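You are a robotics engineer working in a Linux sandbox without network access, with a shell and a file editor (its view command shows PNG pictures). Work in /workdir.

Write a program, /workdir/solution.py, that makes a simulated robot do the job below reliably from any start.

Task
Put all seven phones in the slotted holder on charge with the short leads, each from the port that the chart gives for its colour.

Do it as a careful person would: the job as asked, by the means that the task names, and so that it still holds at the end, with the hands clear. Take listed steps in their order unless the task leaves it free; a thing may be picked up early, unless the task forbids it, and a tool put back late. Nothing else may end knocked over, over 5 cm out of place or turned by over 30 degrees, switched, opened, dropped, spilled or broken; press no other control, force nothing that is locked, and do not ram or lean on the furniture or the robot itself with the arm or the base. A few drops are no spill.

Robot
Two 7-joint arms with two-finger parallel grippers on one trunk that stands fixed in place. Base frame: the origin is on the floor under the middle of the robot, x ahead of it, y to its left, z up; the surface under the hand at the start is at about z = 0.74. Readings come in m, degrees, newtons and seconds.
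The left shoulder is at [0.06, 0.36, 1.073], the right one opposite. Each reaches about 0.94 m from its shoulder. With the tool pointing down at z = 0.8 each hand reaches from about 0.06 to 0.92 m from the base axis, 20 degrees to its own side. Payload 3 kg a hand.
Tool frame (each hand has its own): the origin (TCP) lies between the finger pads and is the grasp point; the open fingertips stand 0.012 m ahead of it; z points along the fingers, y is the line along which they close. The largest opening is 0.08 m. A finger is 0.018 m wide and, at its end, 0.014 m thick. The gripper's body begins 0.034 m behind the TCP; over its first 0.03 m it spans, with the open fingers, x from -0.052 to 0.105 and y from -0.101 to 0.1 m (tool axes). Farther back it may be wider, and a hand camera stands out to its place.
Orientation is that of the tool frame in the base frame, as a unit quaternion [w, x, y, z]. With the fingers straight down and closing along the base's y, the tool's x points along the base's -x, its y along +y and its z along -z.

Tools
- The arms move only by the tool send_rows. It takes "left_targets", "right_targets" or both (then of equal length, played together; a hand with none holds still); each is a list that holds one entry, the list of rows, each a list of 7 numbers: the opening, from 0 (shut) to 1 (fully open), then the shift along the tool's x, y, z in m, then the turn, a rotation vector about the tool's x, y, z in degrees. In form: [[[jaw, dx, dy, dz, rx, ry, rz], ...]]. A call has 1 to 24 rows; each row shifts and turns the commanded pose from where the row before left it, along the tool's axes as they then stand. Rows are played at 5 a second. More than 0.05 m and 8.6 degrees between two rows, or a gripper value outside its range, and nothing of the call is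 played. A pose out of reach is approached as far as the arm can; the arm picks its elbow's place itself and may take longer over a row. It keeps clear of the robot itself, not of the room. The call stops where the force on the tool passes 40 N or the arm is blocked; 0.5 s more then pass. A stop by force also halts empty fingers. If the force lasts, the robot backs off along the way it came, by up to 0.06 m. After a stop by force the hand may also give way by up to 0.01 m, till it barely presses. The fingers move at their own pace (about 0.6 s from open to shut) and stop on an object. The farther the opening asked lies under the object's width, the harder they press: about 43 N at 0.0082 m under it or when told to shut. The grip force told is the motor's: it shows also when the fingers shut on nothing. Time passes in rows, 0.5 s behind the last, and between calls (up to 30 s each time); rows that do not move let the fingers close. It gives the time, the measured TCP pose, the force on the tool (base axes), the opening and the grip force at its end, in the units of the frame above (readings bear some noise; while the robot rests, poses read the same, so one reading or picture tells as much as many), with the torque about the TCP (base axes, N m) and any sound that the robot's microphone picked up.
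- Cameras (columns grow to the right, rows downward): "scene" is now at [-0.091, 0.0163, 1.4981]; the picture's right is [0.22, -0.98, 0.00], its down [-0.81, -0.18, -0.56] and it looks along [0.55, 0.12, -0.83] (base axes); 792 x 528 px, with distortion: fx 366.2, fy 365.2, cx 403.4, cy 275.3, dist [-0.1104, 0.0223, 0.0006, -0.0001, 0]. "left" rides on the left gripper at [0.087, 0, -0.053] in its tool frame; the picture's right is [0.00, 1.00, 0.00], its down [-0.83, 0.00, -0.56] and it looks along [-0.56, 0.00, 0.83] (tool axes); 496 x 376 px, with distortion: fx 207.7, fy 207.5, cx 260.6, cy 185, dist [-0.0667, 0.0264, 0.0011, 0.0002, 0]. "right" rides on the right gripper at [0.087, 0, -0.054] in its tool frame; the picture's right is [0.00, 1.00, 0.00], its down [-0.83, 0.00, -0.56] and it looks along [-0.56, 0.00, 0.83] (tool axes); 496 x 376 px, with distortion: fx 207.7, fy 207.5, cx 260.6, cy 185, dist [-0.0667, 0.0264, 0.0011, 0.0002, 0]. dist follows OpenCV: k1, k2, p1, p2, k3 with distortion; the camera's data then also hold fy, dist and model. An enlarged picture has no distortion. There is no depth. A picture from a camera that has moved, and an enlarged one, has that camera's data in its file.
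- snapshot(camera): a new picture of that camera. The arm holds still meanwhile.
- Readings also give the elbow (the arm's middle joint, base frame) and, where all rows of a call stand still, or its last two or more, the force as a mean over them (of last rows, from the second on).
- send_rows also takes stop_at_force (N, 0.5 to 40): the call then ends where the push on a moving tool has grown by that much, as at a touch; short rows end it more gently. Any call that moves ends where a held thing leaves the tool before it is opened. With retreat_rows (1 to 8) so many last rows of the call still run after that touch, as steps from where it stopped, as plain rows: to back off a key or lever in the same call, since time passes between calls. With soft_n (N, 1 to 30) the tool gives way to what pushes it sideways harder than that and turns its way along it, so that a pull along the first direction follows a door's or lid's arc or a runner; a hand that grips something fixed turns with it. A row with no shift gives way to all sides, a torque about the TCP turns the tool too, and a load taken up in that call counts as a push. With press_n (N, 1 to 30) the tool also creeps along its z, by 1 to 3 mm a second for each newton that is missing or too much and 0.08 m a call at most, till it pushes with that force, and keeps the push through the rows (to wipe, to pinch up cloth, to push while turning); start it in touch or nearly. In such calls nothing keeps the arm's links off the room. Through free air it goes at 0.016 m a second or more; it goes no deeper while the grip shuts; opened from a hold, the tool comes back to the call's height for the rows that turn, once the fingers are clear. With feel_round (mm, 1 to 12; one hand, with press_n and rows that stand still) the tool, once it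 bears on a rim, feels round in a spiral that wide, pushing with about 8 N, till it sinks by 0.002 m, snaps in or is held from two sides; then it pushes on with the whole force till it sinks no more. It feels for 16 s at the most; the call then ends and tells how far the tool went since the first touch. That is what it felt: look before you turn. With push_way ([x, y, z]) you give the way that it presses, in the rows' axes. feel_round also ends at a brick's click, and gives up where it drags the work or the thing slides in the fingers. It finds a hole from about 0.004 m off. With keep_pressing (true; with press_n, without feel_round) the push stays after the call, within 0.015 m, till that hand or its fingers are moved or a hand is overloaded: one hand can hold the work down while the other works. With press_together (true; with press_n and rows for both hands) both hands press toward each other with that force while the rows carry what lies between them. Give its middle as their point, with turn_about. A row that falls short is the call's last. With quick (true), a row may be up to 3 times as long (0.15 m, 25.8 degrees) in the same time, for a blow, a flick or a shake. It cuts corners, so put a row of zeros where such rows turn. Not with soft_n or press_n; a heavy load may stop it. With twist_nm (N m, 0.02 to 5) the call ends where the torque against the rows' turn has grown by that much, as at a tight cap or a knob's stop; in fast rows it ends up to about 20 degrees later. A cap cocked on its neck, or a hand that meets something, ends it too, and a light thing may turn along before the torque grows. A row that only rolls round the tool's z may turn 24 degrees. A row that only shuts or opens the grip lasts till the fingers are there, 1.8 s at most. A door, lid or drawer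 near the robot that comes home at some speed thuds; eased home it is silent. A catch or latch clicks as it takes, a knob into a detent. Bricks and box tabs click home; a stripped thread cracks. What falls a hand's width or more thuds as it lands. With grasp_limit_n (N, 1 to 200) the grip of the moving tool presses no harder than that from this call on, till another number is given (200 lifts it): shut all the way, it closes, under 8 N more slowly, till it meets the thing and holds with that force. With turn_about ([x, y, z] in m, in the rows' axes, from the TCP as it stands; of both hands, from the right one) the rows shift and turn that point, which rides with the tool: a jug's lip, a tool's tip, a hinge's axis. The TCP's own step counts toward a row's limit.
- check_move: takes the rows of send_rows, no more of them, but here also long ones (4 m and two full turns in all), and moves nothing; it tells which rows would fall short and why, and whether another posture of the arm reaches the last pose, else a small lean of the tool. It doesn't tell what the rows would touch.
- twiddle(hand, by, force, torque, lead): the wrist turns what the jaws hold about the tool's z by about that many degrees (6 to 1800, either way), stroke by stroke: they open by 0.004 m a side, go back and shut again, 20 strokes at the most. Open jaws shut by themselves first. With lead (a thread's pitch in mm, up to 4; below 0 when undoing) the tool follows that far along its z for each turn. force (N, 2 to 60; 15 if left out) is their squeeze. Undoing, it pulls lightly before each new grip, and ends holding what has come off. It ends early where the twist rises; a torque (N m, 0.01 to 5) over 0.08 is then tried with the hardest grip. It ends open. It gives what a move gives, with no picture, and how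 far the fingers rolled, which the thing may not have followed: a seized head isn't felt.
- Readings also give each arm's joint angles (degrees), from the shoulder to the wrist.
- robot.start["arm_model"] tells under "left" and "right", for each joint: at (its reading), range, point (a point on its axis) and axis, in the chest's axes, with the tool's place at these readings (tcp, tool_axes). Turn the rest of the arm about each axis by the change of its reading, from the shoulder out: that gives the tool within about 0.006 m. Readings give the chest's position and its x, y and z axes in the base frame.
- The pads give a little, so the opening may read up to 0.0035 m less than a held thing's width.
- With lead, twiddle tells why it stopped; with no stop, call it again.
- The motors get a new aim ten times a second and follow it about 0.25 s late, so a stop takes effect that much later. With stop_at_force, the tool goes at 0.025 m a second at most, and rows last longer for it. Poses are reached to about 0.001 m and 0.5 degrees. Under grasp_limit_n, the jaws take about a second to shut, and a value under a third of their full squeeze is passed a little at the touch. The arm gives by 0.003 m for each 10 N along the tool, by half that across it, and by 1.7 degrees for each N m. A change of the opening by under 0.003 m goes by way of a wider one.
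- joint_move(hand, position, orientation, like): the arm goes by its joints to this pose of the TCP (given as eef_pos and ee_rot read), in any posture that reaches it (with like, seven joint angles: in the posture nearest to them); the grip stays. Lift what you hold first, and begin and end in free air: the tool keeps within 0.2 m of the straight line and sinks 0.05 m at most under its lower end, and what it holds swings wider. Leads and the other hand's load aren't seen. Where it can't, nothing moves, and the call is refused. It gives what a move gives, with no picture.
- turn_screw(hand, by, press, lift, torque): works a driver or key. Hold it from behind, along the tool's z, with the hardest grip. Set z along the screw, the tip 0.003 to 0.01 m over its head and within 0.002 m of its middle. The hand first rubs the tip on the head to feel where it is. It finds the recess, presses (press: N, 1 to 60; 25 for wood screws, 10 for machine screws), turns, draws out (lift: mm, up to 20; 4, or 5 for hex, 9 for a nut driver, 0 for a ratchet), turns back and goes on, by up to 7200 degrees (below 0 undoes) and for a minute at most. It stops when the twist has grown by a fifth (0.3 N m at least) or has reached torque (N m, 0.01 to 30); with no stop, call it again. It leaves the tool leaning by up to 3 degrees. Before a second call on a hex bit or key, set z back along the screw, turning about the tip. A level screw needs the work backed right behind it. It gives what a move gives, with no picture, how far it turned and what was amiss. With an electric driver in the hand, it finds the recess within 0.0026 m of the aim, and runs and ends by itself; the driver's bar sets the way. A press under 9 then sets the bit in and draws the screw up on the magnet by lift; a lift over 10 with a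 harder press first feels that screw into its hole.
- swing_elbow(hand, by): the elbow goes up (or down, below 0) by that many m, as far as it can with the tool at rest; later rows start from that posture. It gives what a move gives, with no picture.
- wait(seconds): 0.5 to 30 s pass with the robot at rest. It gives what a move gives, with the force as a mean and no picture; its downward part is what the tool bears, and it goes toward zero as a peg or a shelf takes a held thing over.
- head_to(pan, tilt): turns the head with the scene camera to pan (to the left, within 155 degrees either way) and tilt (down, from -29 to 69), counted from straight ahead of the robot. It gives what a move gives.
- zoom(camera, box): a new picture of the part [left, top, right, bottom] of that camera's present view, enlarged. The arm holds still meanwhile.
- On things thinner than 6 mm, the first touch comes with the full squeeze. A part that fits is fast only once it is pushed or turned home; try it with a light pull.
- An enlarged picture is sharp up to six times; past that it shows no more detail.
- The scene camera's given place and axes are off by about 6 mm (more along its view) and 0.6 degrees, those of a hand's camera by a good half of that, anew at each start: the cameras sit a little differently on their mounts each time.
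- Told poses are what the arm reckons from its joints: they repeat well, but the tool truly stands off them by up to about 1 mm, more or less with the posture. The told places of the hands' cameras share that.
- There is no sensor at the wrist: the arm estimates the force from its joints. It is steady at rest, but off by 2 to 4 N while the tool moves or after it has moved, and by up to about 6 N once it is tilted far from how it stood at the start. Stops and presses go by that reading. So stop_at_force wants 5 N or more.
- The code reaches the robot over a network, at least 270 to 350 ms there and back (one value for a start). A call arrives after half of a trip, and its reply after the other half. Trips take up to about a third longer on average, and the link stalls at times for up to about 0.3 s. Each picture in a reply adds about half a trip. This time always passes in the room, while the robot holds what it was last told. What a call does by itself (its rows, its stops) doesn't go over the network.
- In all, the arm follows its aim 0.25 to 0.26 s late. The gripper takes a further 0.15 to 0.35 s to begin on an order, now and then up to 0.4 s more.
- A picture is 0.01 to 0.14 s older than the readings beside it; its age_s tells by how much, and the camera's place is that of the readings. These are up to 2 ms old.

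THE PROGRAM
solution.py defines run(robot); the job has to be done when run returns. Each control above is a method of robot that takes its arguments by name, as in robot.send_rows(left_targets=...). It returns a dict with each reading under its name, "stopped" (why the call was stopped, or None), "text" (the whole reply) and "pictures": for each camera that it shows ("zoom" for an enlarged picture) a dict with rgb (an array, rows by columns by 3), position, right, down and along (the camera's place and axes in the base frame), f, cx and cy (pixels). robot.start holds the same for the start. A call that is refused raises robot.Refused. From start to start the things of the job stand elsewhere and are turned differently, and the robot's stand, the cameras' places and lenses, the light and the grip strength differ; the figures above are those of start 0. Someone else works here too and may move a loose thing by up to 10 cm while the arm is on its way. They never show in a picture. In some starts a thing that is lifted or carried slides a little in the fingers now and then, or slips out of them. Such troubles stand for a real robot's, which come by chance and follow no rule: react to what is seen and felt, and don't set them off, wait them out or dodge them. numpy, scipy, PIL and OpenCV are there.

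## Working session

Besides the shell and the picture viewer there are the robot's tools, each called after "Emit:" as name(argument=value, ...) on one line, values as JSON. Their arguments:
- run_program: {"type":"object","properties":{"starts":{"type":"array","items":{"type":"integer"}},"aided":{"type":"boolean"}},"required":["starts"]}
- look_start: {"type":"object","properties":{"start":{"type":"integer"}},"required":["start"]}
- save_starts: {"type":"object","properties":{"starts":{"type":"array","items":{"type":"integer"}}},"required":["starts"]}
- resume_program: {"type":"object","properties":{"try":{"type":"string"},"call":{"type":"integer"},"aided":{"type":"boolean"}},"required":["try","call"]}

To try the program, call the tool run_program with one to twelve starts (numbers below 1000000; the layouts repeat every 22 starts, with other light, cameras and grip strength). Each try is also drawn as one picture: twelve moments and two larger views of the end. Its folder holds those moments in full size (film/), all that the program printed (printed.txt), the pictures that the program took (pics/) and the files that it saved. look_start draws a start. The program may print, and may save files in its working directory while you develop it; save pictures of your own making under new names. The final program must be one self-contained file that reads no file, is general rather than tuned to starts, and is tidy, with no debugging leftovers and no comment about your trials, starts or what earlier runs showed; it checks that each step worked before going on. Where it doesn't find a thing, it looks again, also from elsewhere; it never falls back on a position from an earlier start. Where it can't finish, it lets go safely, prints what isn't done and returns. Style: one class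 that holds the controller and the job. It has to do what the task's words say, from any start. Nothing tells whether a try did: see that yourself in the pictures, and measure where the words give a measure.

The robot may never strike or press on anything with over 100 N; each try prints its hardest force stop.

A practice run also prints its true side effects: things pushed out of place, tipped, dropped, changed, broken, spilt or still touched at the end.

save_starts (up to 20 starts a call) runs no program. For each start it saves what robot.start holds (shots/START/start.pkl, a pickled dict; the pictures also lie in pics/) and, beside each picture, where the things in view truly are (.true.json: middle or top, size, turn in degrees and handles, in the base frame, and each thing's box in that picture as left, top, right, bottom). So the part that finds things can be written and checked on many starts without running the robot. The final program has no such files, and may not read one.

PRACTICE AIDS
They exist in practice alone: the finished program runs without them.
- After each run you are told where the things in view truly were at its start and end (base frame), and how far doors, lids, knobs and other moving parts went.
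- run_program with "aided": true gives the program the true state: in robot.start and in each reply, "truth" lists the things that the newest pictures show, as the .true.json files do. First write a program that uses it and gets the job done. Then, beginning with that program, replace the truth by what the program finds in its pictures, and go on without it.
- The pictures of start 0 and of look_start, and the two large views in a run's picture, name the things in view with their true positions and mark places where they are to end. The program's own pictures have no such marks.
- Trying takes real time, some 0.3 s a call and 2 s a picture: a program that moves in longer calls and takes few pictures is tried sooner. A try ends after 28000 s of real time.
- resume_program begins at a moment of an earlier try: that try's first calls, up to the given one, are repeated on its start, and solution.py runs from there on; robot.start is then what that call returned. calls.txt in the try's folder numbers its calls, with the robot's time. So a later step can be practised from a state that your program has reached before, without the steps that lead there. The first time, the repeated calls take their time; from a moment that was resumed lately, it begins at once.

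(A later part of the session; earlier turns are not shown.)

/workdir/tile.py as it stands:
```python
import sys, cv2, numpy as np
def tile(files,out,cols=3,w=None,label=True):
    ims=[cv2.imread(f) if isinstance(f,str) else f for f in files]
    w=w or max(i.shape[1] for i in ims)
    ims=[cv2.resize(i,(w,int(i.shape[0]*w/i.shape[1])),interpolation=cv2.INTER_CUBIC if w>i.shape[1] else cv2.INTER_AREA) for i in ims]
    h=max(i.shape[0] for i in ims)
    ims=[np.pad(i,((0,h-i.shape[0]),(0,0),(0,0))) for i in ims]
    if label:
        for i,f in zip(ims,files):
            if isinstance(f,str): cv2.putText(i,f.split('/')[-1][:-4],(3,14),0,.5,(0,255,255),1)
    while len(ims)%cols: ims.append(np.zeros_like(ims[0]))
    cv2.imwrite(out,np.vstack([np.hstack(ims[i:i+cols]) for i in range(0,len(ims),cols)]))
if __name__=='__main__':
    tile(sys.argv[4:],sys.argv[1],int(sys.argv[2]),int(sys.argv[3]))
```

Emit:
run_program(starts=[20,21,30,36,37,38,39,45,46,49,56,57], aided=false)

```text
start 20: the program ran to its end; ended at 1114 s after 618 calls; force stops 0; side effects: none; picture: runs/029_start20/film.png
truly, at the start (base frame, m): short lead middle [0.345, -0.029, 0.742]; wide plug middle [0.35, 0.157, 0.744], turned 87.0 degrees; slim plug middle [0.34, -0.212, 0.743], turned 90.0 degrees; short lead middle [0.383, 0.036, 0.742]; wide plug middle [0.383, 0.222, 0.744], turned 88.0 degrees; slim plug middle [0.383, -0.148, 0.743], turned 93.0 degrees; short lead middle [0.406, -0.03, 0.742]; wide plug middle [0.409, 0.156, 0.744], turned 88.0 degrees; slim plug middle [0.404, -0.214, 0.743], turned 90.0 degrees; short lead middle [0.424, 0.046, 0.742]; wide plug middle [0.426, 0.232, 0.744], turned 88.0 degrees; slim plug middle [0.421, -0.138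, 0.743], turned 90.0 degrees; short lead middle [0.458, -0.014, 0.742]; wide plug middle [0.451, 0.172, 0.744], turned 91.0 degrees; slim plug middle [0.466, -0.197, 0.743], turned 93.0 degrees; short lead middle [0.473, 0.042, 0.742]
truly, at the end (base frame, m): short lead middle [0.654, 0.128, 0.866]; wide plug middle [0.568, 0.129, 0.812], turned -90.0 degrees; slim plug middle [0.634, 0.091, 0.89], turned 90.0 degrees; short lead middle [0.605, 0.085, 0.862]; wide plug middle [0.568, 0.091, 0.812], turned -90.0 degrees; slim plug middle [0.634, 0.016, 0.89], turned 92.0 degrees; short lead middle [0.611, 0.138, 0.886]; wide plug middle [0.568, 0.053, 0.812], turned -90.0 degrees; slim plug middle [0.634, 0.129, 0.89], turned 91.0 degrees; short lead middle [0.61, 0.008, 0.862]; wide plug middle [0.568, 0.015, 0.812], turned -90.0 degrees; slim plug middle [0.635, -0.061, 0.89], turned 91.0 degrees; short lead middle [0.603, -0.033, 0.886]; wide plug middle [0.568, -0.061, 0.812], turned -90.0 degrees; slim plug middle [0.634, -0.098, 0.89], turned 91.0 degrees; short lead middle [0.608, 0.044, 0.89]

start 21: the program ran to its end; ended at 1154 s after 638 calls; force stops 0; side effects: none; picture: runs/029_start21/film.png
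truly, at the start (base frame, m): short lead middle [0.407, 0.011, 0.743]; wide plug middle [0.399, 0.196, 0.744], turned 101.0 degrees; slim plug middle [0.409, -0.173, 0.743], turned 52.0 degrees; short lead middle [0.412, 0.071, 0.742]; wide plug middle [0.417, 0.255, 0.744], turned 93.0 degrees; slim plug middle [0.373, -0.108, 0.743], turned 83.0 degrees; short lead middle [0.452, 0.032, 0.742]; wide plug middle [0.451, 0.218, 0.744], turned 88.0 degrees; slim plug middle [0.452, -0.152, 0.743], turned 91.0 degrees; short lead middle [0.483, 0.086, 0.742]; wide plug middle [0.483, 0.272, 0.744], turned 88.0 degrees; slim plug middle [0.483, -0.098, 0.743], turned 93.0 degrees; short lead middle [0.499, 0.012, 0.742]; wide plug middle [0.498, 0.198, 0.744], turned 89.0 degrees; slim plug middle [0.5, -0.172, 0.743], turned 94.0 degrees; short lead middle [0.55, 0.084, 0.742]
truly, at the end (base frame, m): short lead middle [0.672, 0.134, 0.872]; wide plug middle [0.618, 0.141, 0.812], turned -90.0 degrees; slim plug middle [0.685, 0.065, 0.89], turned 91.0 degrees; short lead middle [0.7, 0.185, 0.882]; wide plug middle [0.618, 0.179, 0.812], turned -90.0 degrees; slim plug middle [0.685, 0.141, 0.89], turned 90.0 degrees; short lead middle [0.658, 0.184, 0.885]; wide plug middle [0.617, 0.103, 0.812], turned -90.0 degrees; slim plug middle [0.684, 0.179, 0.89], turned 91.0 degrees; short lead middle [0.682, 0.067, 0.914]; wide plug middle [0.618, 0.065, 0.812], turned -89.0 degrees; slim plug middle [0.685, -0.011, 0.89], turned 91.0 degrees; short lead middle [0.646, 0.093, 0.87]; wide plug middle [0.618, 0.027, 0.812], turned -90.0 degrees; slim plug middle [0.685, 0.103, 0.89], turned 92.0 degrees; short lead middle [0.684, 0.01, 0.912]

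start 30: the program ran to its end; ended at 1177 s after 633 calls; force stops 0; side effects: none; picture: runs/029_start30/film.png
truly, at the start (base frame, m): short lead middle [0.358, 0.022, 0.742]; wide plug middle [0.359, 0.208, 0.744], turned 88.0 degrees; slim plug middle [0.358, -0.161, 0.743], turned 91.0 degrees; short lead middle [0.383, 0.086, 0.742]; wide plug middle [0.383, 0.272, 0.744], turned 88.0 degrees; slim plug middle [0.383, -0.098, 0.743], turned 93.0 degrees; short lead middle [0.397, 0.021, 0.742]; wide plug middle [0.406, 0.207, 0.744], turned 85.0 degrees; slim plug middle [0.388, -0.163, 0.743], turned 88.0 degrees; short lead middle [0.433, 0.086, 0.742]; wide plug middle [0.433, 0.272, 0.744], turned 88.0 degrees; slim plug middle [0.433, -0.098, 0.743], turned 93.0 degrees; short lead middle [0.46, 0.021, 0.742]; wide plug middle [0.455, 0.207, 0.744], turned 90.0 degrees; slim plug middle [0.465, -0.163, 0.743], turned 93.0 degrees; short lead middle [0.471, 0.079, 0.742]
truly, at the end (base frame, m): short lead middle [0.613, 0.123, 0.858]; wide plug middle [0.568, 0.141, 0.812], turned -90.0 degrees; slim plug middle [0.634, 0.065, 0.89], turned 91.0 degrees; short lead middle [0.652, 0.179, 0.865]; wide plug middle [0.568, 0.179, 0.812], turned -90.0 degrees; slim plug middle [0.634, 0.141, 0.89], turned 90.0 degrees; short lead middle [0.61, 0.187, 0.886]; wide plug middle [0.568, 0.103, 0.812], turned -90.0 degrees; slim plug middle [0.635, 0.18, 0.89], turned 90.0 degrees; short lead middle [0.62, 0.06, 0.861]; wide plug middle [0.568, 0.065, 0.812], turned -90.0 degrees; slim plug middle [0.635, -0.011, 0.89], turned 91.0 degrees; short lead middle [0.605, 0.108, 0.878]; wide plug middle [0.568, 0.027, 0.812],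 turned -90.0 degrees; slim plug middle [0.634, 0.103, 0.89], turned 91.0 degrees; short lead middle [0.635, 0.012, 0.907]
Trouble: the wide plug is not where it was seen.

start 36: the program ran to its end; ended at 1088 s after 601 calls; force stops 0; side effects: none; picture: runs/029_start36/film.png
truly, at the start (base frame, m): short lead middle [0.344, 0.036, 0.742]; wide plug middle [0.335, 0.221, 0.744], turned 91.0 degrees; slim plug middle [0.353, -0.148, 0.743], turned 94.0 degrees; short lead middle [0.377, 0.057, 0.742]; wide plug middle [0.373, 0.242, 0.744], turned 90.0 degrees; slim plug middle [0.382, -0.127, 0.743], turned 93.0 degrees; short lead middle [0.408, 0.042, 0.742]; wide plug middle [0.408, 0.228, 0.744], turned 88.0 degrees; slim plug middle [0.408, -0.142, 0.743], turned 93.0 degrees; short lead middle [0.433, 0.086, 0.742]; wide plug middle [0.433, 0.272, 0.744], turned 88.0 degrees; slim plug middle [0.433, -0.098, 0.743], turned 93.0 degrees; short lead middle [0.462, 0.025, 0.742]; wide plug middle [0.455, 0.211, 0.744], turned 90.0 degrees; slim plug middle [0.469, -0.159, 0.743], turned 93.0 degrees; short lead middle [0.483, 0.086, 0.742]
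truly, at the end (base frame, m): short lead middle [0.651, 0.184, 0.876]; wide plug middle [0.568, 0.179, 0.812], turned -90.0 degrees; slim plug middle [0.634, 0.141, 0.89], turned 90.0 degrees; short lead middle [0.606, 0.108, 0.879]; wide plug middle [0.568, 0.027, 0.812], turned -90.0 degrees; slim plug middle [0.634, 0.103, 0.89], turned 91.0 degrees; short lead middle [0.644, -0.001, 0.878]; wide plug middle [0.568, -0.011, 0.812], turned -90.0 degrees; slim plug middle [0.635, -0.049, 0.89], turned 91.0 degrees; short lead middle [0.637, 0.139, 0.912]; wide plug middle [0.568, 0.141, 0.812], turned -90.0 degrees; slim plug middle [0.634, 0.065, 0.89], turned 91.0 degrees; short lead middle [0.596, 0.159, 0.873]; wide plug middle [0.568, 0.103, 0.812], turned -90.0 degrees; slim plug middle [0.635, 0.179, 0.89], turned 91.0 degrees; short lead middle [0.651, 0.033, 0.874]

start 37: the program ran to its end; ended at 1136 s after 640 calls; force stops 0; side effects: none; picture: runs/029_start37/film.png
truly, at the start (base frame, m): short lead middle [0.341, 0.074, 0.742]; wide plug middle [0.339, 0.26, 0.744], turned 89.0 degrees; slim plug middle [0.344, -0.11, 0.743], turned 92.0 degrees; short lead middle [0.372, 0.127, 0.742]; wide plug middle [0.373, 0.313, 0.744], turned 88.0 degrees; slim plug middle [0.371, -0.057, 0.743], turned 91.0 degrees; short lead middle [0.405, 0.102, 0.742]; wide plug middle [0.404, 0.288, 0.744], turned 89.0 degrees; slim plug middle [0.406, -0.082, 0.743], turned 91.0 degrees; short lead middle [0.433, 0.136, 0.742]; wide plug middle [0.433, 0.322, 0.744], turned 88.0 degrees; slim plug middle [0.433, -0.048, 0.743], turned 93.0 degrees; short lead middle [0.459, 0.087, 0.742]; wide plug middle [0.453, 0.273, 0.744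], turned 90.0 degrees; slim plug middle [0.464, -0.097, 0.743], turned 93.0 degrees; short lead middle [0.483, 0.136, 0.742]
truly, at the end (base frame, m): short lead middle [0.649, 0.239, 0.88]; wide plug middle [0.568, 0.229, 0.812], turned -90.0 degrees; slim plug middle [0.634, 0.192, 0.89], turned 90.0 degrees; short lead middle [0.605, 0.174, 0.863]; wide plug middle [0.568, 0.191, 0.812], turned -90.0 degrees; slim plug middle [0.635, 0.117, 0.89], turned 90.0 degrees; short lead middle [0.598, 0.214, 0.867]; wide plug middle [0.568, 0.153, 0.812], turned -90.0 degrees; slim plug middle [0.634, 0.229, 0.89], turned 91.0 degrees; short lead middle [0.617, 0.109, 0.862]; wide plug middle [0.568, 0.115, 0.812], turned -90.0 degrees; slim plug middle [0.635, 0.04, 0.89], turned 91.0 degrees; short lead middle [0.603, 0.148, 0.871]; wide plug middle [0.568, 0.077, 0.812], turned -89.0 degrees; slim plug middle [0.635, 0.153, 0.89], turned 91.0 degrees; short lead middle [0.636, 0.047, 0.87]

start 38: the program ran to its end; ended at 1138 s after 637 calls; force stops 0; side effects: none; picture: runs/029_start38/film.png
truly, at the start (base frame, m): short lead middle [0.347, 0.069, 0.742]; wide plug middle [0.341, 0.255, 0.744], turned 90.0 degrees; slim plug middle [0.353, -0.115, 0.743], turned 93.0 degrees; short lead middle [0.383, 0.086, 0.742]; wide plug middle [0.383, 0.272, 0.744], turned 88.0 degrees; slim plug middle [0.383, -0.098, 0.743], turned 93.0 degrees; short lead middle [0.407, 0.011, 0.742]; wide plug middle [0.4, 0.197, 0.744], turned 90.0 degrees; slim plug middle [0.414, -0.173, 0.743], turned 93.0 degrees; short lead middle [0.433, 0.086, 0.742]; wide plug middle [0.433, 0.272, 0.744], turned 88.0 degrees; slim plug middle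 [0.433, -0.098, 0.743], turned 93.0 degrees; short lead middle [0.458, 0.042, 0.742]; wide plug middle [0.458, 0.228, 0.744], turned 88.0 degrees; slim plug middle [0.458, -0.142, 0.743], turned 93.0 degrees; short lead middle [0.483, 0.086, 0.742]
truly, at the end (base frame, m): short lead middle [0.605, 0.121, 0.861]; wide plug middle [0.568, 0.141, 0.812], turned -90.0 degrees; slim plug middle [0.634, 0.065, 0.89], turned 91.0 degrees; short lead middle [0.654, 0.179, 0.869]; wide plug middle [0.568, 0.179, 0.812], turned -90.0 degrees; slim plug middle [0.634, 0.141, 0.89], turned 90.0 degrees; short lead middle [0.611, 0.187, 0.887]; wide plug middle [0.568, 0.103, 0.812], turned -90.0 degrees; slim plug middle [0.635, 0.179, 0.89], turned 91.0 degrees; short lead middle [0.606, 0.058, 0.865]; wide plug middle [0.568, 0.065, 0.812], turned -90.0 degrees; slim plug middle [0.634, -0.011, 0.89], turned 91.0 degrees; short lead middle [0.605, 0.109, 0.887]; wide plug middle [0.568, 0.027, 0.812], turned -90.0 degrees; slim plug middle [0.634, 0.103, 0.89], turned 90.0 degrees; short lead middle [0.638, -0.001, 0.873]

start 39: the program ran to its end; ended at 1137 s after 625 calls; force stops 0; side effects: none; picture: runs/029_start39/film.png
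truly, at the start (base frame, m): short lead middle [0.348, 0.019, 0.742]; wide plug middle [0.332, 0.204, 0.744], turned 93.0 degrees; slim plug middle [0.351, -0.165, 0.743], turned 92.0 degrees; short lead middle [0.364, 0.078, 0.742]; wide plug middle [0.352, 0.263, 0.744], turned 92.0 degrees; slim plug middle [0.37, -0.106, 0.743], turned -106.0 degrees; short lead middle [0.399, 0.028, 0.742]; wide plug middle [0.395, 0.214, 0.744], turned 89.0 degrees; slim plug middle [0.402, -0.156, 0.743], turned 92.0 degrees; short lead middle [0.426, 0.098, 0.742]; wide plug middle [0.421, 0.283, 0.744], turned 90.0 degrees; slim plug middle [0.432, -0.086, 0.743], turned 95.0 degrees; short lead middle [0.445, 0.024, 0.742]; wide plug middle [0.445, 0.21, 0.744], turned 88.0 degrees; slim plug middle [0.439, -0.16, 0.743], turned 89.0 degrees; short lead middle [0.468, 0.081, 0.742]
truly, at the end (base frame, m): short lead middle [0.65, 0.186, 0.878]; wide plug middle [0.568, 0.179, 0.812], turned -90.0 degrees; slim plug middle [0.634, 0.141, 0.89], turned 90.0 degrees; short lead middle [0.605, 0.121, 0.861]; wide plug middle [0.568, 0.141, 0.812], turned -90.0 degrees; slim plug middle [0.634, 0.066, 0.89], turned 90.0 degrees; short lead middle [0.602, 0.158, 0.875]; wide plug middle [0.568, 0.103, 0.812], turned -90.0 degrees; slim plug middle [0.635, 0.18, 0.89], turned 90.0 degrees; short lead middle [0.604, 0.109, 0.888]; wide plug middle [0.567, 0.027, 0.812], turned -90.0 degrees; slim plug middle [0.634, 0.104, 0.89], turned 90.0 degrees; short lead middle [0.621, 0.06, 0.862]; wide plug middle [0.568, 0.065, 0.812], turned -90.0 degrees; slim plug middle [0.634, -0.011, 0.89], turned 90.0 degrees; short lead middle [0.633, -0.001, 0.88]

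start 45: the program ran to its end; ended at 1212 s after 652 calls; force stops 0; side effects: none; picture: runs/029_start45/film.png
truly, at the start (base frame, m): short lead middle [0.346, 0.062, 0.743]; wide plug middle [0.349, 0.242, 0.744], turned 116.0 degrees; slim plug middle [0.376, -0.117, 0.743], turned -14.0 degrees; short lead middle [0.382, 0.148, 0.743]; wide plug middle [0.371, 0.333, 0.744], turned 99.0 degrees; slim plug middle [0.387, -0.035, 0.743], turned 88.0 degrees; short lead middle [0.366, 0.083, 0.744]; wide plug middle [0.342, 0.256, 0.752], turned 149.0 degrees; slim plug middle [0.336, -0.096, 0.743], turned 50.0 degrees; short lead middle [0.42, 0.138, 0.742]; wide plug middle [0.409, 0.324, 0.744], turned 94.0 degrees; slim plug middle [0.431, -0.045, 0.743], turned 125.0 degrees; short lead middle [0.458, 0.092, 0.742]; wide plug middle [0.458, 0.278, 0.744], turned 88.0 degrees; slim plug middle [0.458, -0.092, 0.743], turned 93.0 degrees; short lead middle [0.501, 0.148, 0.742]
truly, at the end (base frame, m): short lead middle [0.617, 0.153, 0.906]; wide plug middle [0.568, 0.077, 0.812], turned 90.0 degrees; slim plug middle [0.634, 0.153, 0.89], turned -89.0 degrees; short lead middle [0.625, 0.184, 0.87]; wide plug middle [0.568, 0.191, 0.812], turned -90.0 degrees; slim plug middle [0.634, 0.115, 0.89], turned 91.0 degrees; short lead middle [0.645, 0.238, 0.891]; wide plug middle [0.568, 0.229, 0.812], turned -90.0 degrees; slim plug middle [0.635, 0.191, 0.89], turned 89.0 degrees; short lead middle [0.618, 0.24, 0.886]; wide plug middle [0.568, 0.153, 0.812], turned -91.0 degrees; slim plug middle [0.635, 0.229, 0.89], turned 90.0 degrees; short lead middle [0.621, 0.109, 0.874]; wide plug middle [0.567, 0.115, 0.812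], turned -91.0 degrees; slim plug middle [0.635, 0.039, 0.89], turned 91.0 degrees; short lead middle [0.588, 0.074, 0.872]
Trouble: the slim plug is not where it was seen.

start 46: the program ran to its end; ended at 1235 s after 663 calls; force stops 0; side effects: none; picture: runs/029_start46/film.png
truly, at the start (base frame, m): short lead middle [0.353, -0.129, 0.742]; wide plug middle [0.349, 0.057, 0.744], turned 89.0 degrees; slim plug middle [0.357, -0.312, 0.743], turned 92.0 degrees; short lead middle [0.367, -0.068, 0.742]; wide plug middle [0.359, 0.117, 0.744], turned 91.0 degrees; slim plug middle [0.375, -0.252, 0.743], turned 94.0 degrees; short lead middle [0.408, -0.108, 0.742]; wide plug middle [0.408, 0.078, 0.744], turned 88.0 degrees; slim plug middle [0.408, -0.292, 0.743], turned 93.0 degrees; short lead middle [0.433, -0.064, 0.742]; wide plug middle [0.433, 0.122, 0.744], turned 88.0 degrees; slim plug middle [0.433, -0.248, 0.743], turned 93.0 degrees; short lead middle [0.461, -0.123, 0.742]; wide plug middle [0.459, 0.063, 0.744], turned 89.0 degrees; slim plug middle [0.464, -0.306, 0.743], turned 92.0 degrees; short lead middle [0.48, -0.057, 0.742]
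truly, at the end (base frame, m): short lead middle [0.624, -0.014, 0.869]; wide plug middle [0.568, -0.009, 0.812], turned -90.0 degrees; slim plug middle [0.634, -0.085, 0.89], turned 92.0 degrees; short lead middle [0.653, 0.036, 0.871]; wide plug middle [0.568, 0.029, 0.812], turned -90.0 degrees; slim plug middle [0.635, -0.008, 0.89], turned 90.0 degrees; short lead middle [0.608, 0.03, 0.887]; wide plug middle [0.568, -0.047, 0.812], turned -90.0 degrees; slim plug middle [0.635, 0.029, 0.89], turned 91.0 degrees; short lead middle [0.624, -0.092, 0.869]; wide plug middle [0.568, -0.085, 0.812], turned -90.0 degrees; slim plug middle [0.635, -0.161, 0.89], turned 91.0 degrees; short lead middle [0.606, -0.038, 0.889]; wide plug middle [0.568, -0.123, 0.812], turned -90.0 degrees; slim plug middle [0.635, -0.047, 0.89], turned 90.0 degrees; short lead middle [0.639, -0.15, 0.877]
Trouble: the slim plug slipped out.

start 49: the program ran to its end; ended at 1235 s after 651 calls; force stops 0; side effects: none; picture: runs/029_start49/film.png
truly, at the start (base frame, m): short lead middle [0.438, -0.116, 0.742]; wide plug middle [0.436, 0.07, 0.744], turned 89.0 degrees; slim plug middle [0.44, -0.3, 0.743], turned 92.0 degrees; short lead middle [0.483, -0.014, 0.742]; wide plug middle [0.483, 0.172, 0.744], turned 88.0 degrees; slim plug middle [0.483, -0.198, 0.743], turned 93.0 degrees; short lead middle [0.508, -0.058, 0.742]; wide plug middle [0.508, 0.128, 0.744], turned 88.0 degrees; slim plug middle [0.508, -0.242, 0.743], turned 93.0 degrees; short lead middle [0.531, -0.002, 0.742]; wide plug middle [0.529, 0.184, 0.744], turned 89.0 degrees; slim plug middle [0.533, -0.186, 0.743], turned 92.0 degrees; short lead middle [0.562, -0.061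, 0.742]; wide plug middle [0.556, 0.125, 0.744], turned 81.0 degrees; slim plug middle [0.568, -0.245, 0.743], turned 92.0 degrees; short lead middle [0.57, -0.005, 0.742]
truly, at the end (base frame, m): short lead middle [0.748, 0.096, 0.878]; wide plug middle [0.668, 0.079, 0.812], turned -90.0 degrees; slim plug middle [0.735, 0.042, 0.891], turned 90.0 degrees; short lead middle [0.722, 0.035, 0.874]; wide plug middle [0.668, 0.041, 0.812], turned -90.0 degrees; slim plug middle [0.735, -0.034, 0.89], turned 92.0 degrees; short lead middle [0.706, 0.073, 0.882]; wide plug middle [0.668, 0.003, 0.812], turned -90.0 degrees; slim plug middle [0.734, 0.08, 0.89], turned 91.0 degrees; short lead middle [0.715, -0.043, 0.862]; wide plug middle [0.668, -0.035, 0.812], turned -90.0 degrees; slim plug middle [0.735, -0.111, 0.89], turned 91.0 degrees; short lead middle [0.715, -0.092, 0.868]; wide plug middle [0.668, -0.111, 0.812], turned -90.0 degrees; slim plug middle [0.734, -0.149, 0.89], turned 91.0 degrees; short lead middle [0.72, 0.01, 0.897]
Trouble: the wide plug is not where it was seen.

start 56: the program ran to its end; ended at 1111 s after 608 calls; force stops 0; side effects: none; picture: runs/029_start56/film.png
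truly, at the start (base frame, m): short lead middle [0.507, -0.003, 0.742]; wide plug middle [0.507, 0.183, 0.744], turned 88.0 degrees; slim plug middle [0.507, -0.187, 0.743], turned 91.0 degrees; short lead middle [0.533, 0.036, 0.742]; wide plug middle [0.533, 0.222, 0.744], turned 88.0 degrees; slim plug middle [0.533, -0.148, 0.743], turned 93.0 degrees; short lead middle [0.55, -0.016, 0.742]; wide plug middle [0.552, 0.17, 0.744], turned 88.0 degrees; slim plug middle [0.549, -0.2, 0.743], turned 91.0 degrees; short lead middle [0.583, 0.036, 0.742]; wide plug middle [0.583, 0.222, 0.744], turned 88.0 degrees; slim plug middle [0.583, -0.148, 0.743], turned 93.0 degrees; short lead middle [0.6, -0.02, 0.742]; wide plug middle [0.609, 0.165, 0.744], turned 85.0 degrees; slim plug middle [0.591, -0.204, 0.743], turned 88.0 degrees; short lead middle [0.672, 0.05, 0.742]
truly, at the end (base frame, m): short lead middle [0.799, 0.137, 0.882]; wide plug middle [0.718, 0.129, 0.812], turned -90.0 degrees; slim plug middle [0.785, 0.092, 0.89], turned 90.0 degrees; short lead middle [0.801, 0.058, 0.867]; wide plug middle [0.718, 0.091, 0.812], turned -90.0 degrees; slim plug middle [0.785, 0.015, 0.89], turned 90.0 degrees; short lead middle [0.749, 0.111, 0.879]; wide plug middle [0.718, 0.053, 0.812], turned -90.0 degrees; slim plug middle [0.785, 0.13, 0.89], turned 90.0 degrees; short lead middle [0.754, 0.01, 0.862]; wide plug middle [0.718, 0.015, 0.812], turned -90.0 degrees; slim plug middle [0.785, -0.059, 0.89], turned 91.0 degrees; short lead middle [0.754, 0.056, 0.889]; wide plug middle [0.718, -0.023, 0.812], turned -90.0 degrees; slim plug middle [0.785, 0.054, 0.89], turned 92.0 degrees; short lead middle [0.755, -0.029, 0.89]

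start 57: the program ran to its end; ended at 1125 s after 589 calls; force stops 0; side effects: none; picture: runs/029_start57/film.png
truly, at the start (base frame, m): short lead middle [0.486, 0.063, 0.742]; wide plug middle [0.486, 0.248, 0.744], turned 88.0 degrees; slim plug middle [0.486, -0.121, 0.743], turned 91.0 degrees; short lead middle [0.52, 0.074, 0.742]; wide plug middle [0.519, 0.26, 0.744], turned 89.0 degrees; slim plug middle [0.521, -0.11, 0.743], turned 91.0 degrees; short lead middle [0.556, 0.031, 0.742]; wide plug middle [0.558, 0.217, 0.744], turned 88.0 degrees; slim plug middle [0.554, -0.153, 0.743], turned 91.0 degrees; short lead middle [0.582, 0.1, 0.742]; wide plug middle [0.578, 0.285, 0.744], turned 90.0 degrees; slim plug middle [0.586, -0.084, 0.743], turned 92.0 degrees; short lead middle [0.606, 0.036, 0.742]; wide plug middle [0.598, 0.222, 0.744], turned 91.0 degrees; slim plug middle [0.615, -0.147, 0.743], turned 94.0 degrees; short lead middle [0.633, 0.086, 0.742]
truly, at the end (base frame, m): short lead middle [0.799, 0.187, 0.877]; wide plug middle [0.718, 0.179, 0.812], turned -90.0 degrees; slim plug middle [0.784, 0.141, 0.89], turned 90.0 degrees; short lead middle [0.786, 0.139, 0.914]; wide plug middle [0.718, 0.141, 0.812], turned -90.0 degrees; slim plug middle [0.784, 0.064, 0.89], turned 92.0 degrees; short lead middle [0.747, 0.16, 0.873]; wide plug middle [0.718, 0.103, 0.812], turned -90.0 degrees; slim plug middle [0.785, 0.179, 0.89], turned 90.0 degrees; short lead middle [0.756, 0.06, 0.862]; wide plug middle [0.718, 0.065, 0.812], turned -89.0 degrees; slim plug middle [0.784, -0.008, 0.89], turned 91.0 degrees; short lead middle [0.758, 0.094, 0.888]; wide plug middle [0.718, 0.027, 0.812], turned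 -89.0 degrees; slim plug middle [0.784, 0.103, 0.89], turned 91.0 degrees; short lead middle [0.745, 0.009, 0.871]
```

```bash
cd /workdir && cmp solution.py keep_final2.py && ls runs/029_start20 runs/029_start20/film && ls runs/029_start20/pics | tail -8 && for d in runs/029_start*; do echo "$d: $(cat $d/printed.txt | tr '\n' '|' | cut -c1-200) thuds $(grep -ci thud $d/calls.txt)"; done; head -5 runs/029_start20/calls.txt
```

```text
runs/029_start20:
calls.txt
film
film.png
pics
printed.txt
solution.py

runs/029_start20/film:
00_0s.png
01_37s.png
02_86s.png
03_124s.png
04_178s.png
05_247s.png
06_387s.png
07_531s.png
08_663s.png
09_776s.png
10_962s.png
11_1114s.png
670_zoom.json
670_zoom.png
671_zoom.json
671_zoom.png
675_zoom.json
675_zoom.png
676_zoom.json
676_zoom.png
runs/029_start20:  thuds 0
runs/029_start21:  thuds 0
runs/029_start30: Trouble: the wide plug is not where it was seen.| thuds 0
runs/029_start36:  thuds 0
runs/029_start37:  thuds 0
runs/029_start38:  thuds 0
runs/029_start39:  thuds 0
runs/029_start45: Trouble: the slim plug is not where it was seen.| thuds 0
runs/029_start46: Trouble: the slim plug slipped out.| thuds 0
runs/029_start49: Trouble: the wide plug is not where it was seen.| thuds 0
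runs/029_start56:  thuds 0
runs/029_start57:  thuds 0
1 1.6 s joint_move
2 3.3 s joint_move
3 3.7 s zoom
4 4.3 s zoom
5 7.5 s joint_move
```

View /workdir/runs/029_start20/film.png

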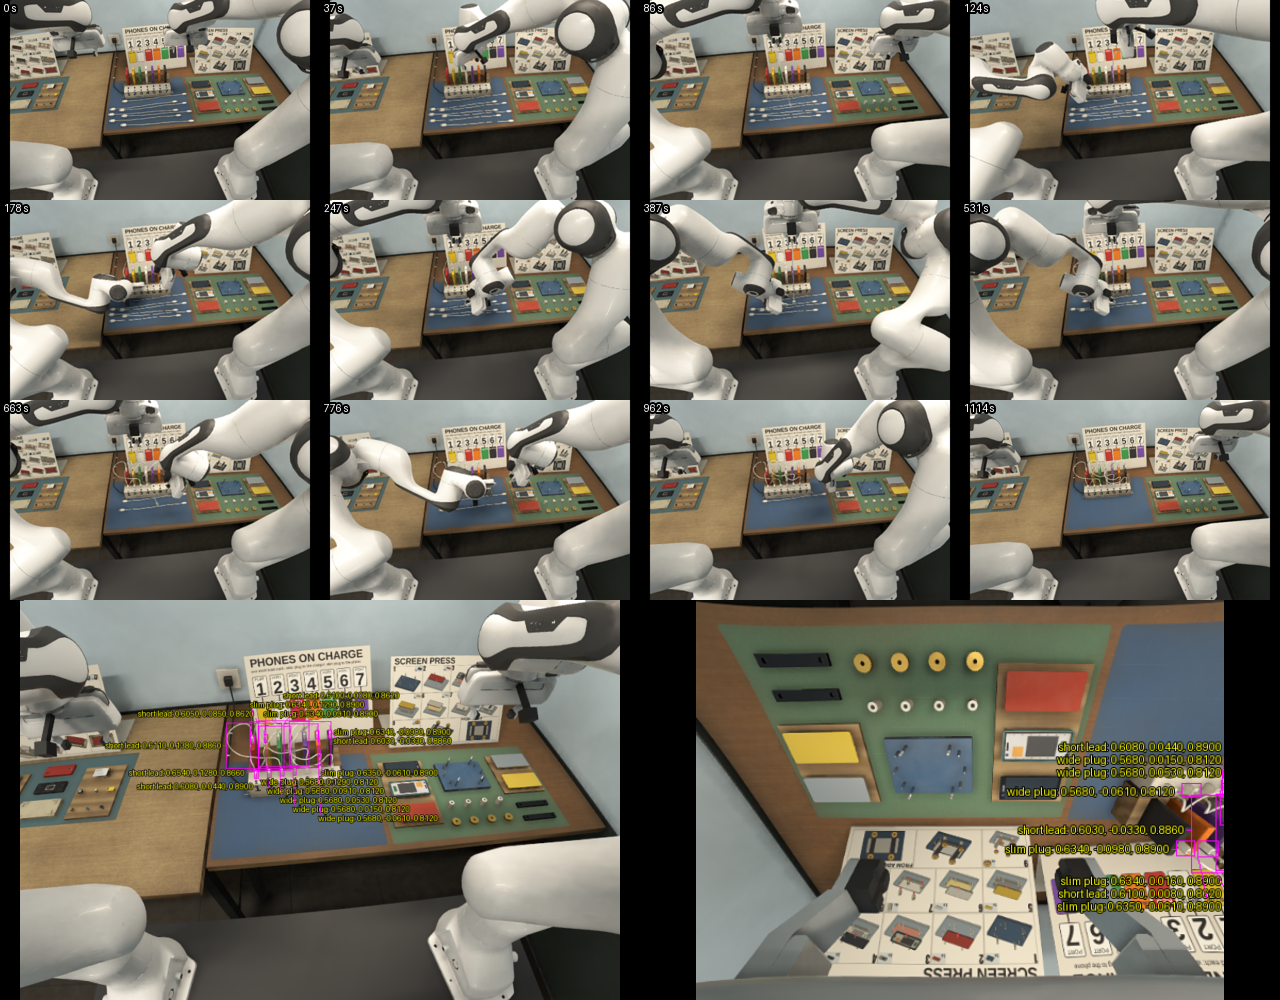

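```bash
cd /workdir && cat > t57.py <<'E'
import glob,sys,cv2,re
from tile import tile
def last(run,n):
    f=sorted(glob.glob('runs/%s/pics/*_zoom.png'%run),key=lambda p:int(re.findall(r'(\d+)_zoom',p)[0]))
    return f[-n:]
for name,starts in (('a',[20,21,30,36]),('b',[37,38,39,45]),('c',[46,49,56,57])):
    ims=[]
    for s in starts:
        f=last('029_start%d'%s,6)
        for k,flip in ((1,0),(3,1),(5,1)):
            im=cv2.imread(f[k])
            if flip: im=im[::-1,::-1].copy()
            im=cv2.resize(im,(520,int(520*im.shape[0]/im.shape[1])),interpolation=cv2.INTER_AREA if k==1 else cv2.INTER_CUBIC)
            cv2.putText(im,str(s),(4,18),0,.6,(0,255,255),2); ims.append(im)
    tile(ims,'viz/end_%s.png'%name,3,520)
E
python3 t57.py
```

```text
(no output)
```

View /workdir/viz/end_a.png

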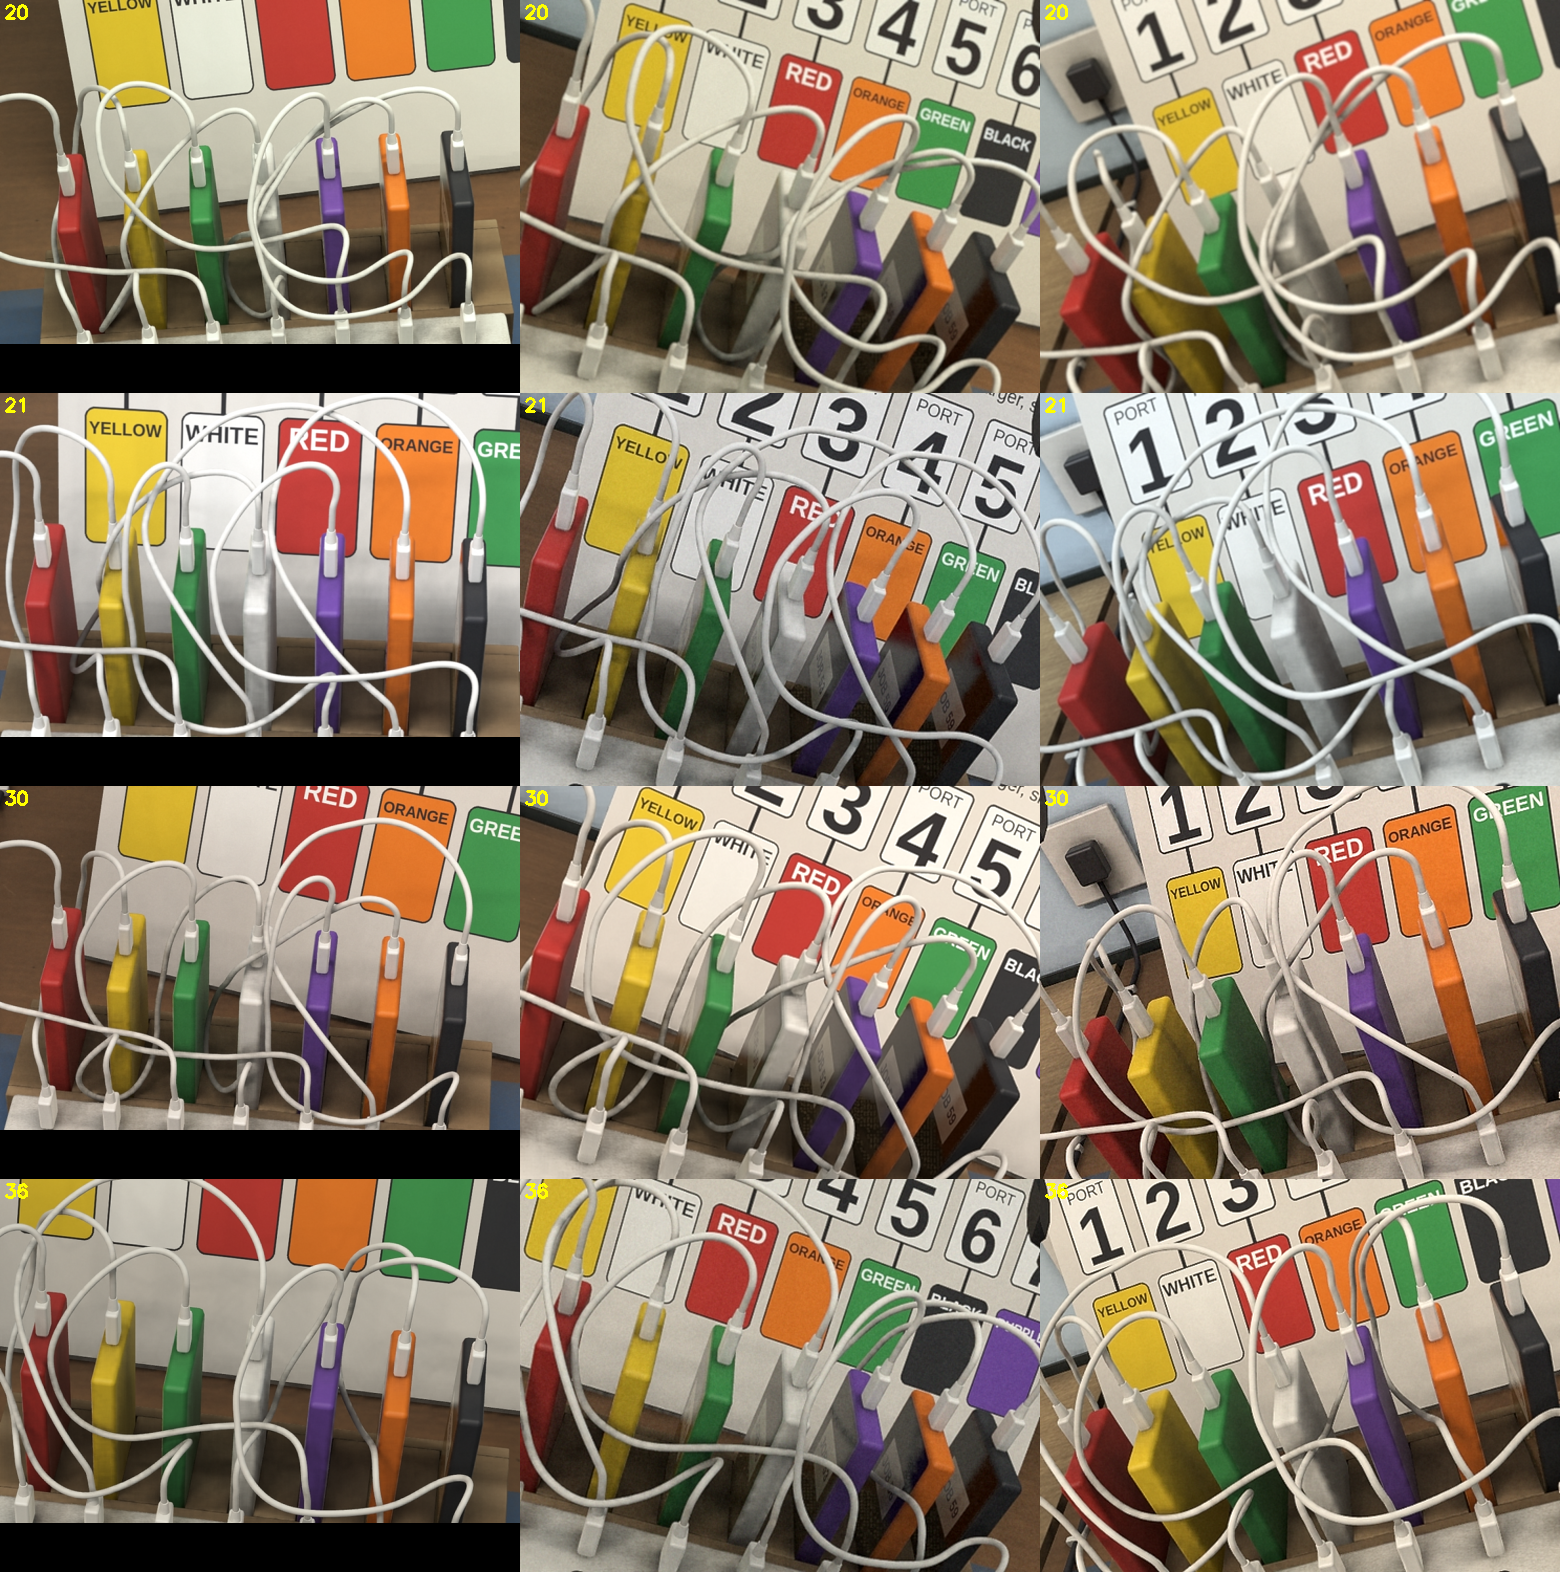

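```bash
cd /workdir && cat > t58.py <<'E'
import glob,sys,cv2,re
from tile import tile
def last(run,n):
    f=sorted(glob.glob('runs/%s/pics/*_zoom.png'%run),key=lambda p:int(re.findall(r'(\d+)_zoom',p)[0]))
    return f[-n:]
S=[20,21,30,36,37,38,39,45,46,49,56,57]
for name,k,starts in (('sock',1,S[4:]),('port',0,S)):
    ims=[]
    for s in starts:
        im=cv2.imread(last('029_start%d'%s,6)[k])
        if k==0: im=im[60:400]
        else: im=im[90:]
        cv2.putText(im,str(s),(4,24),0,.9,(0,255,255),2); ims.append(im)
    tile(ims,'viz/end_%s.png'%name,2 if k else 3,780 if k else 520)
E
python3 t58.py
```

```text
(no output)
```

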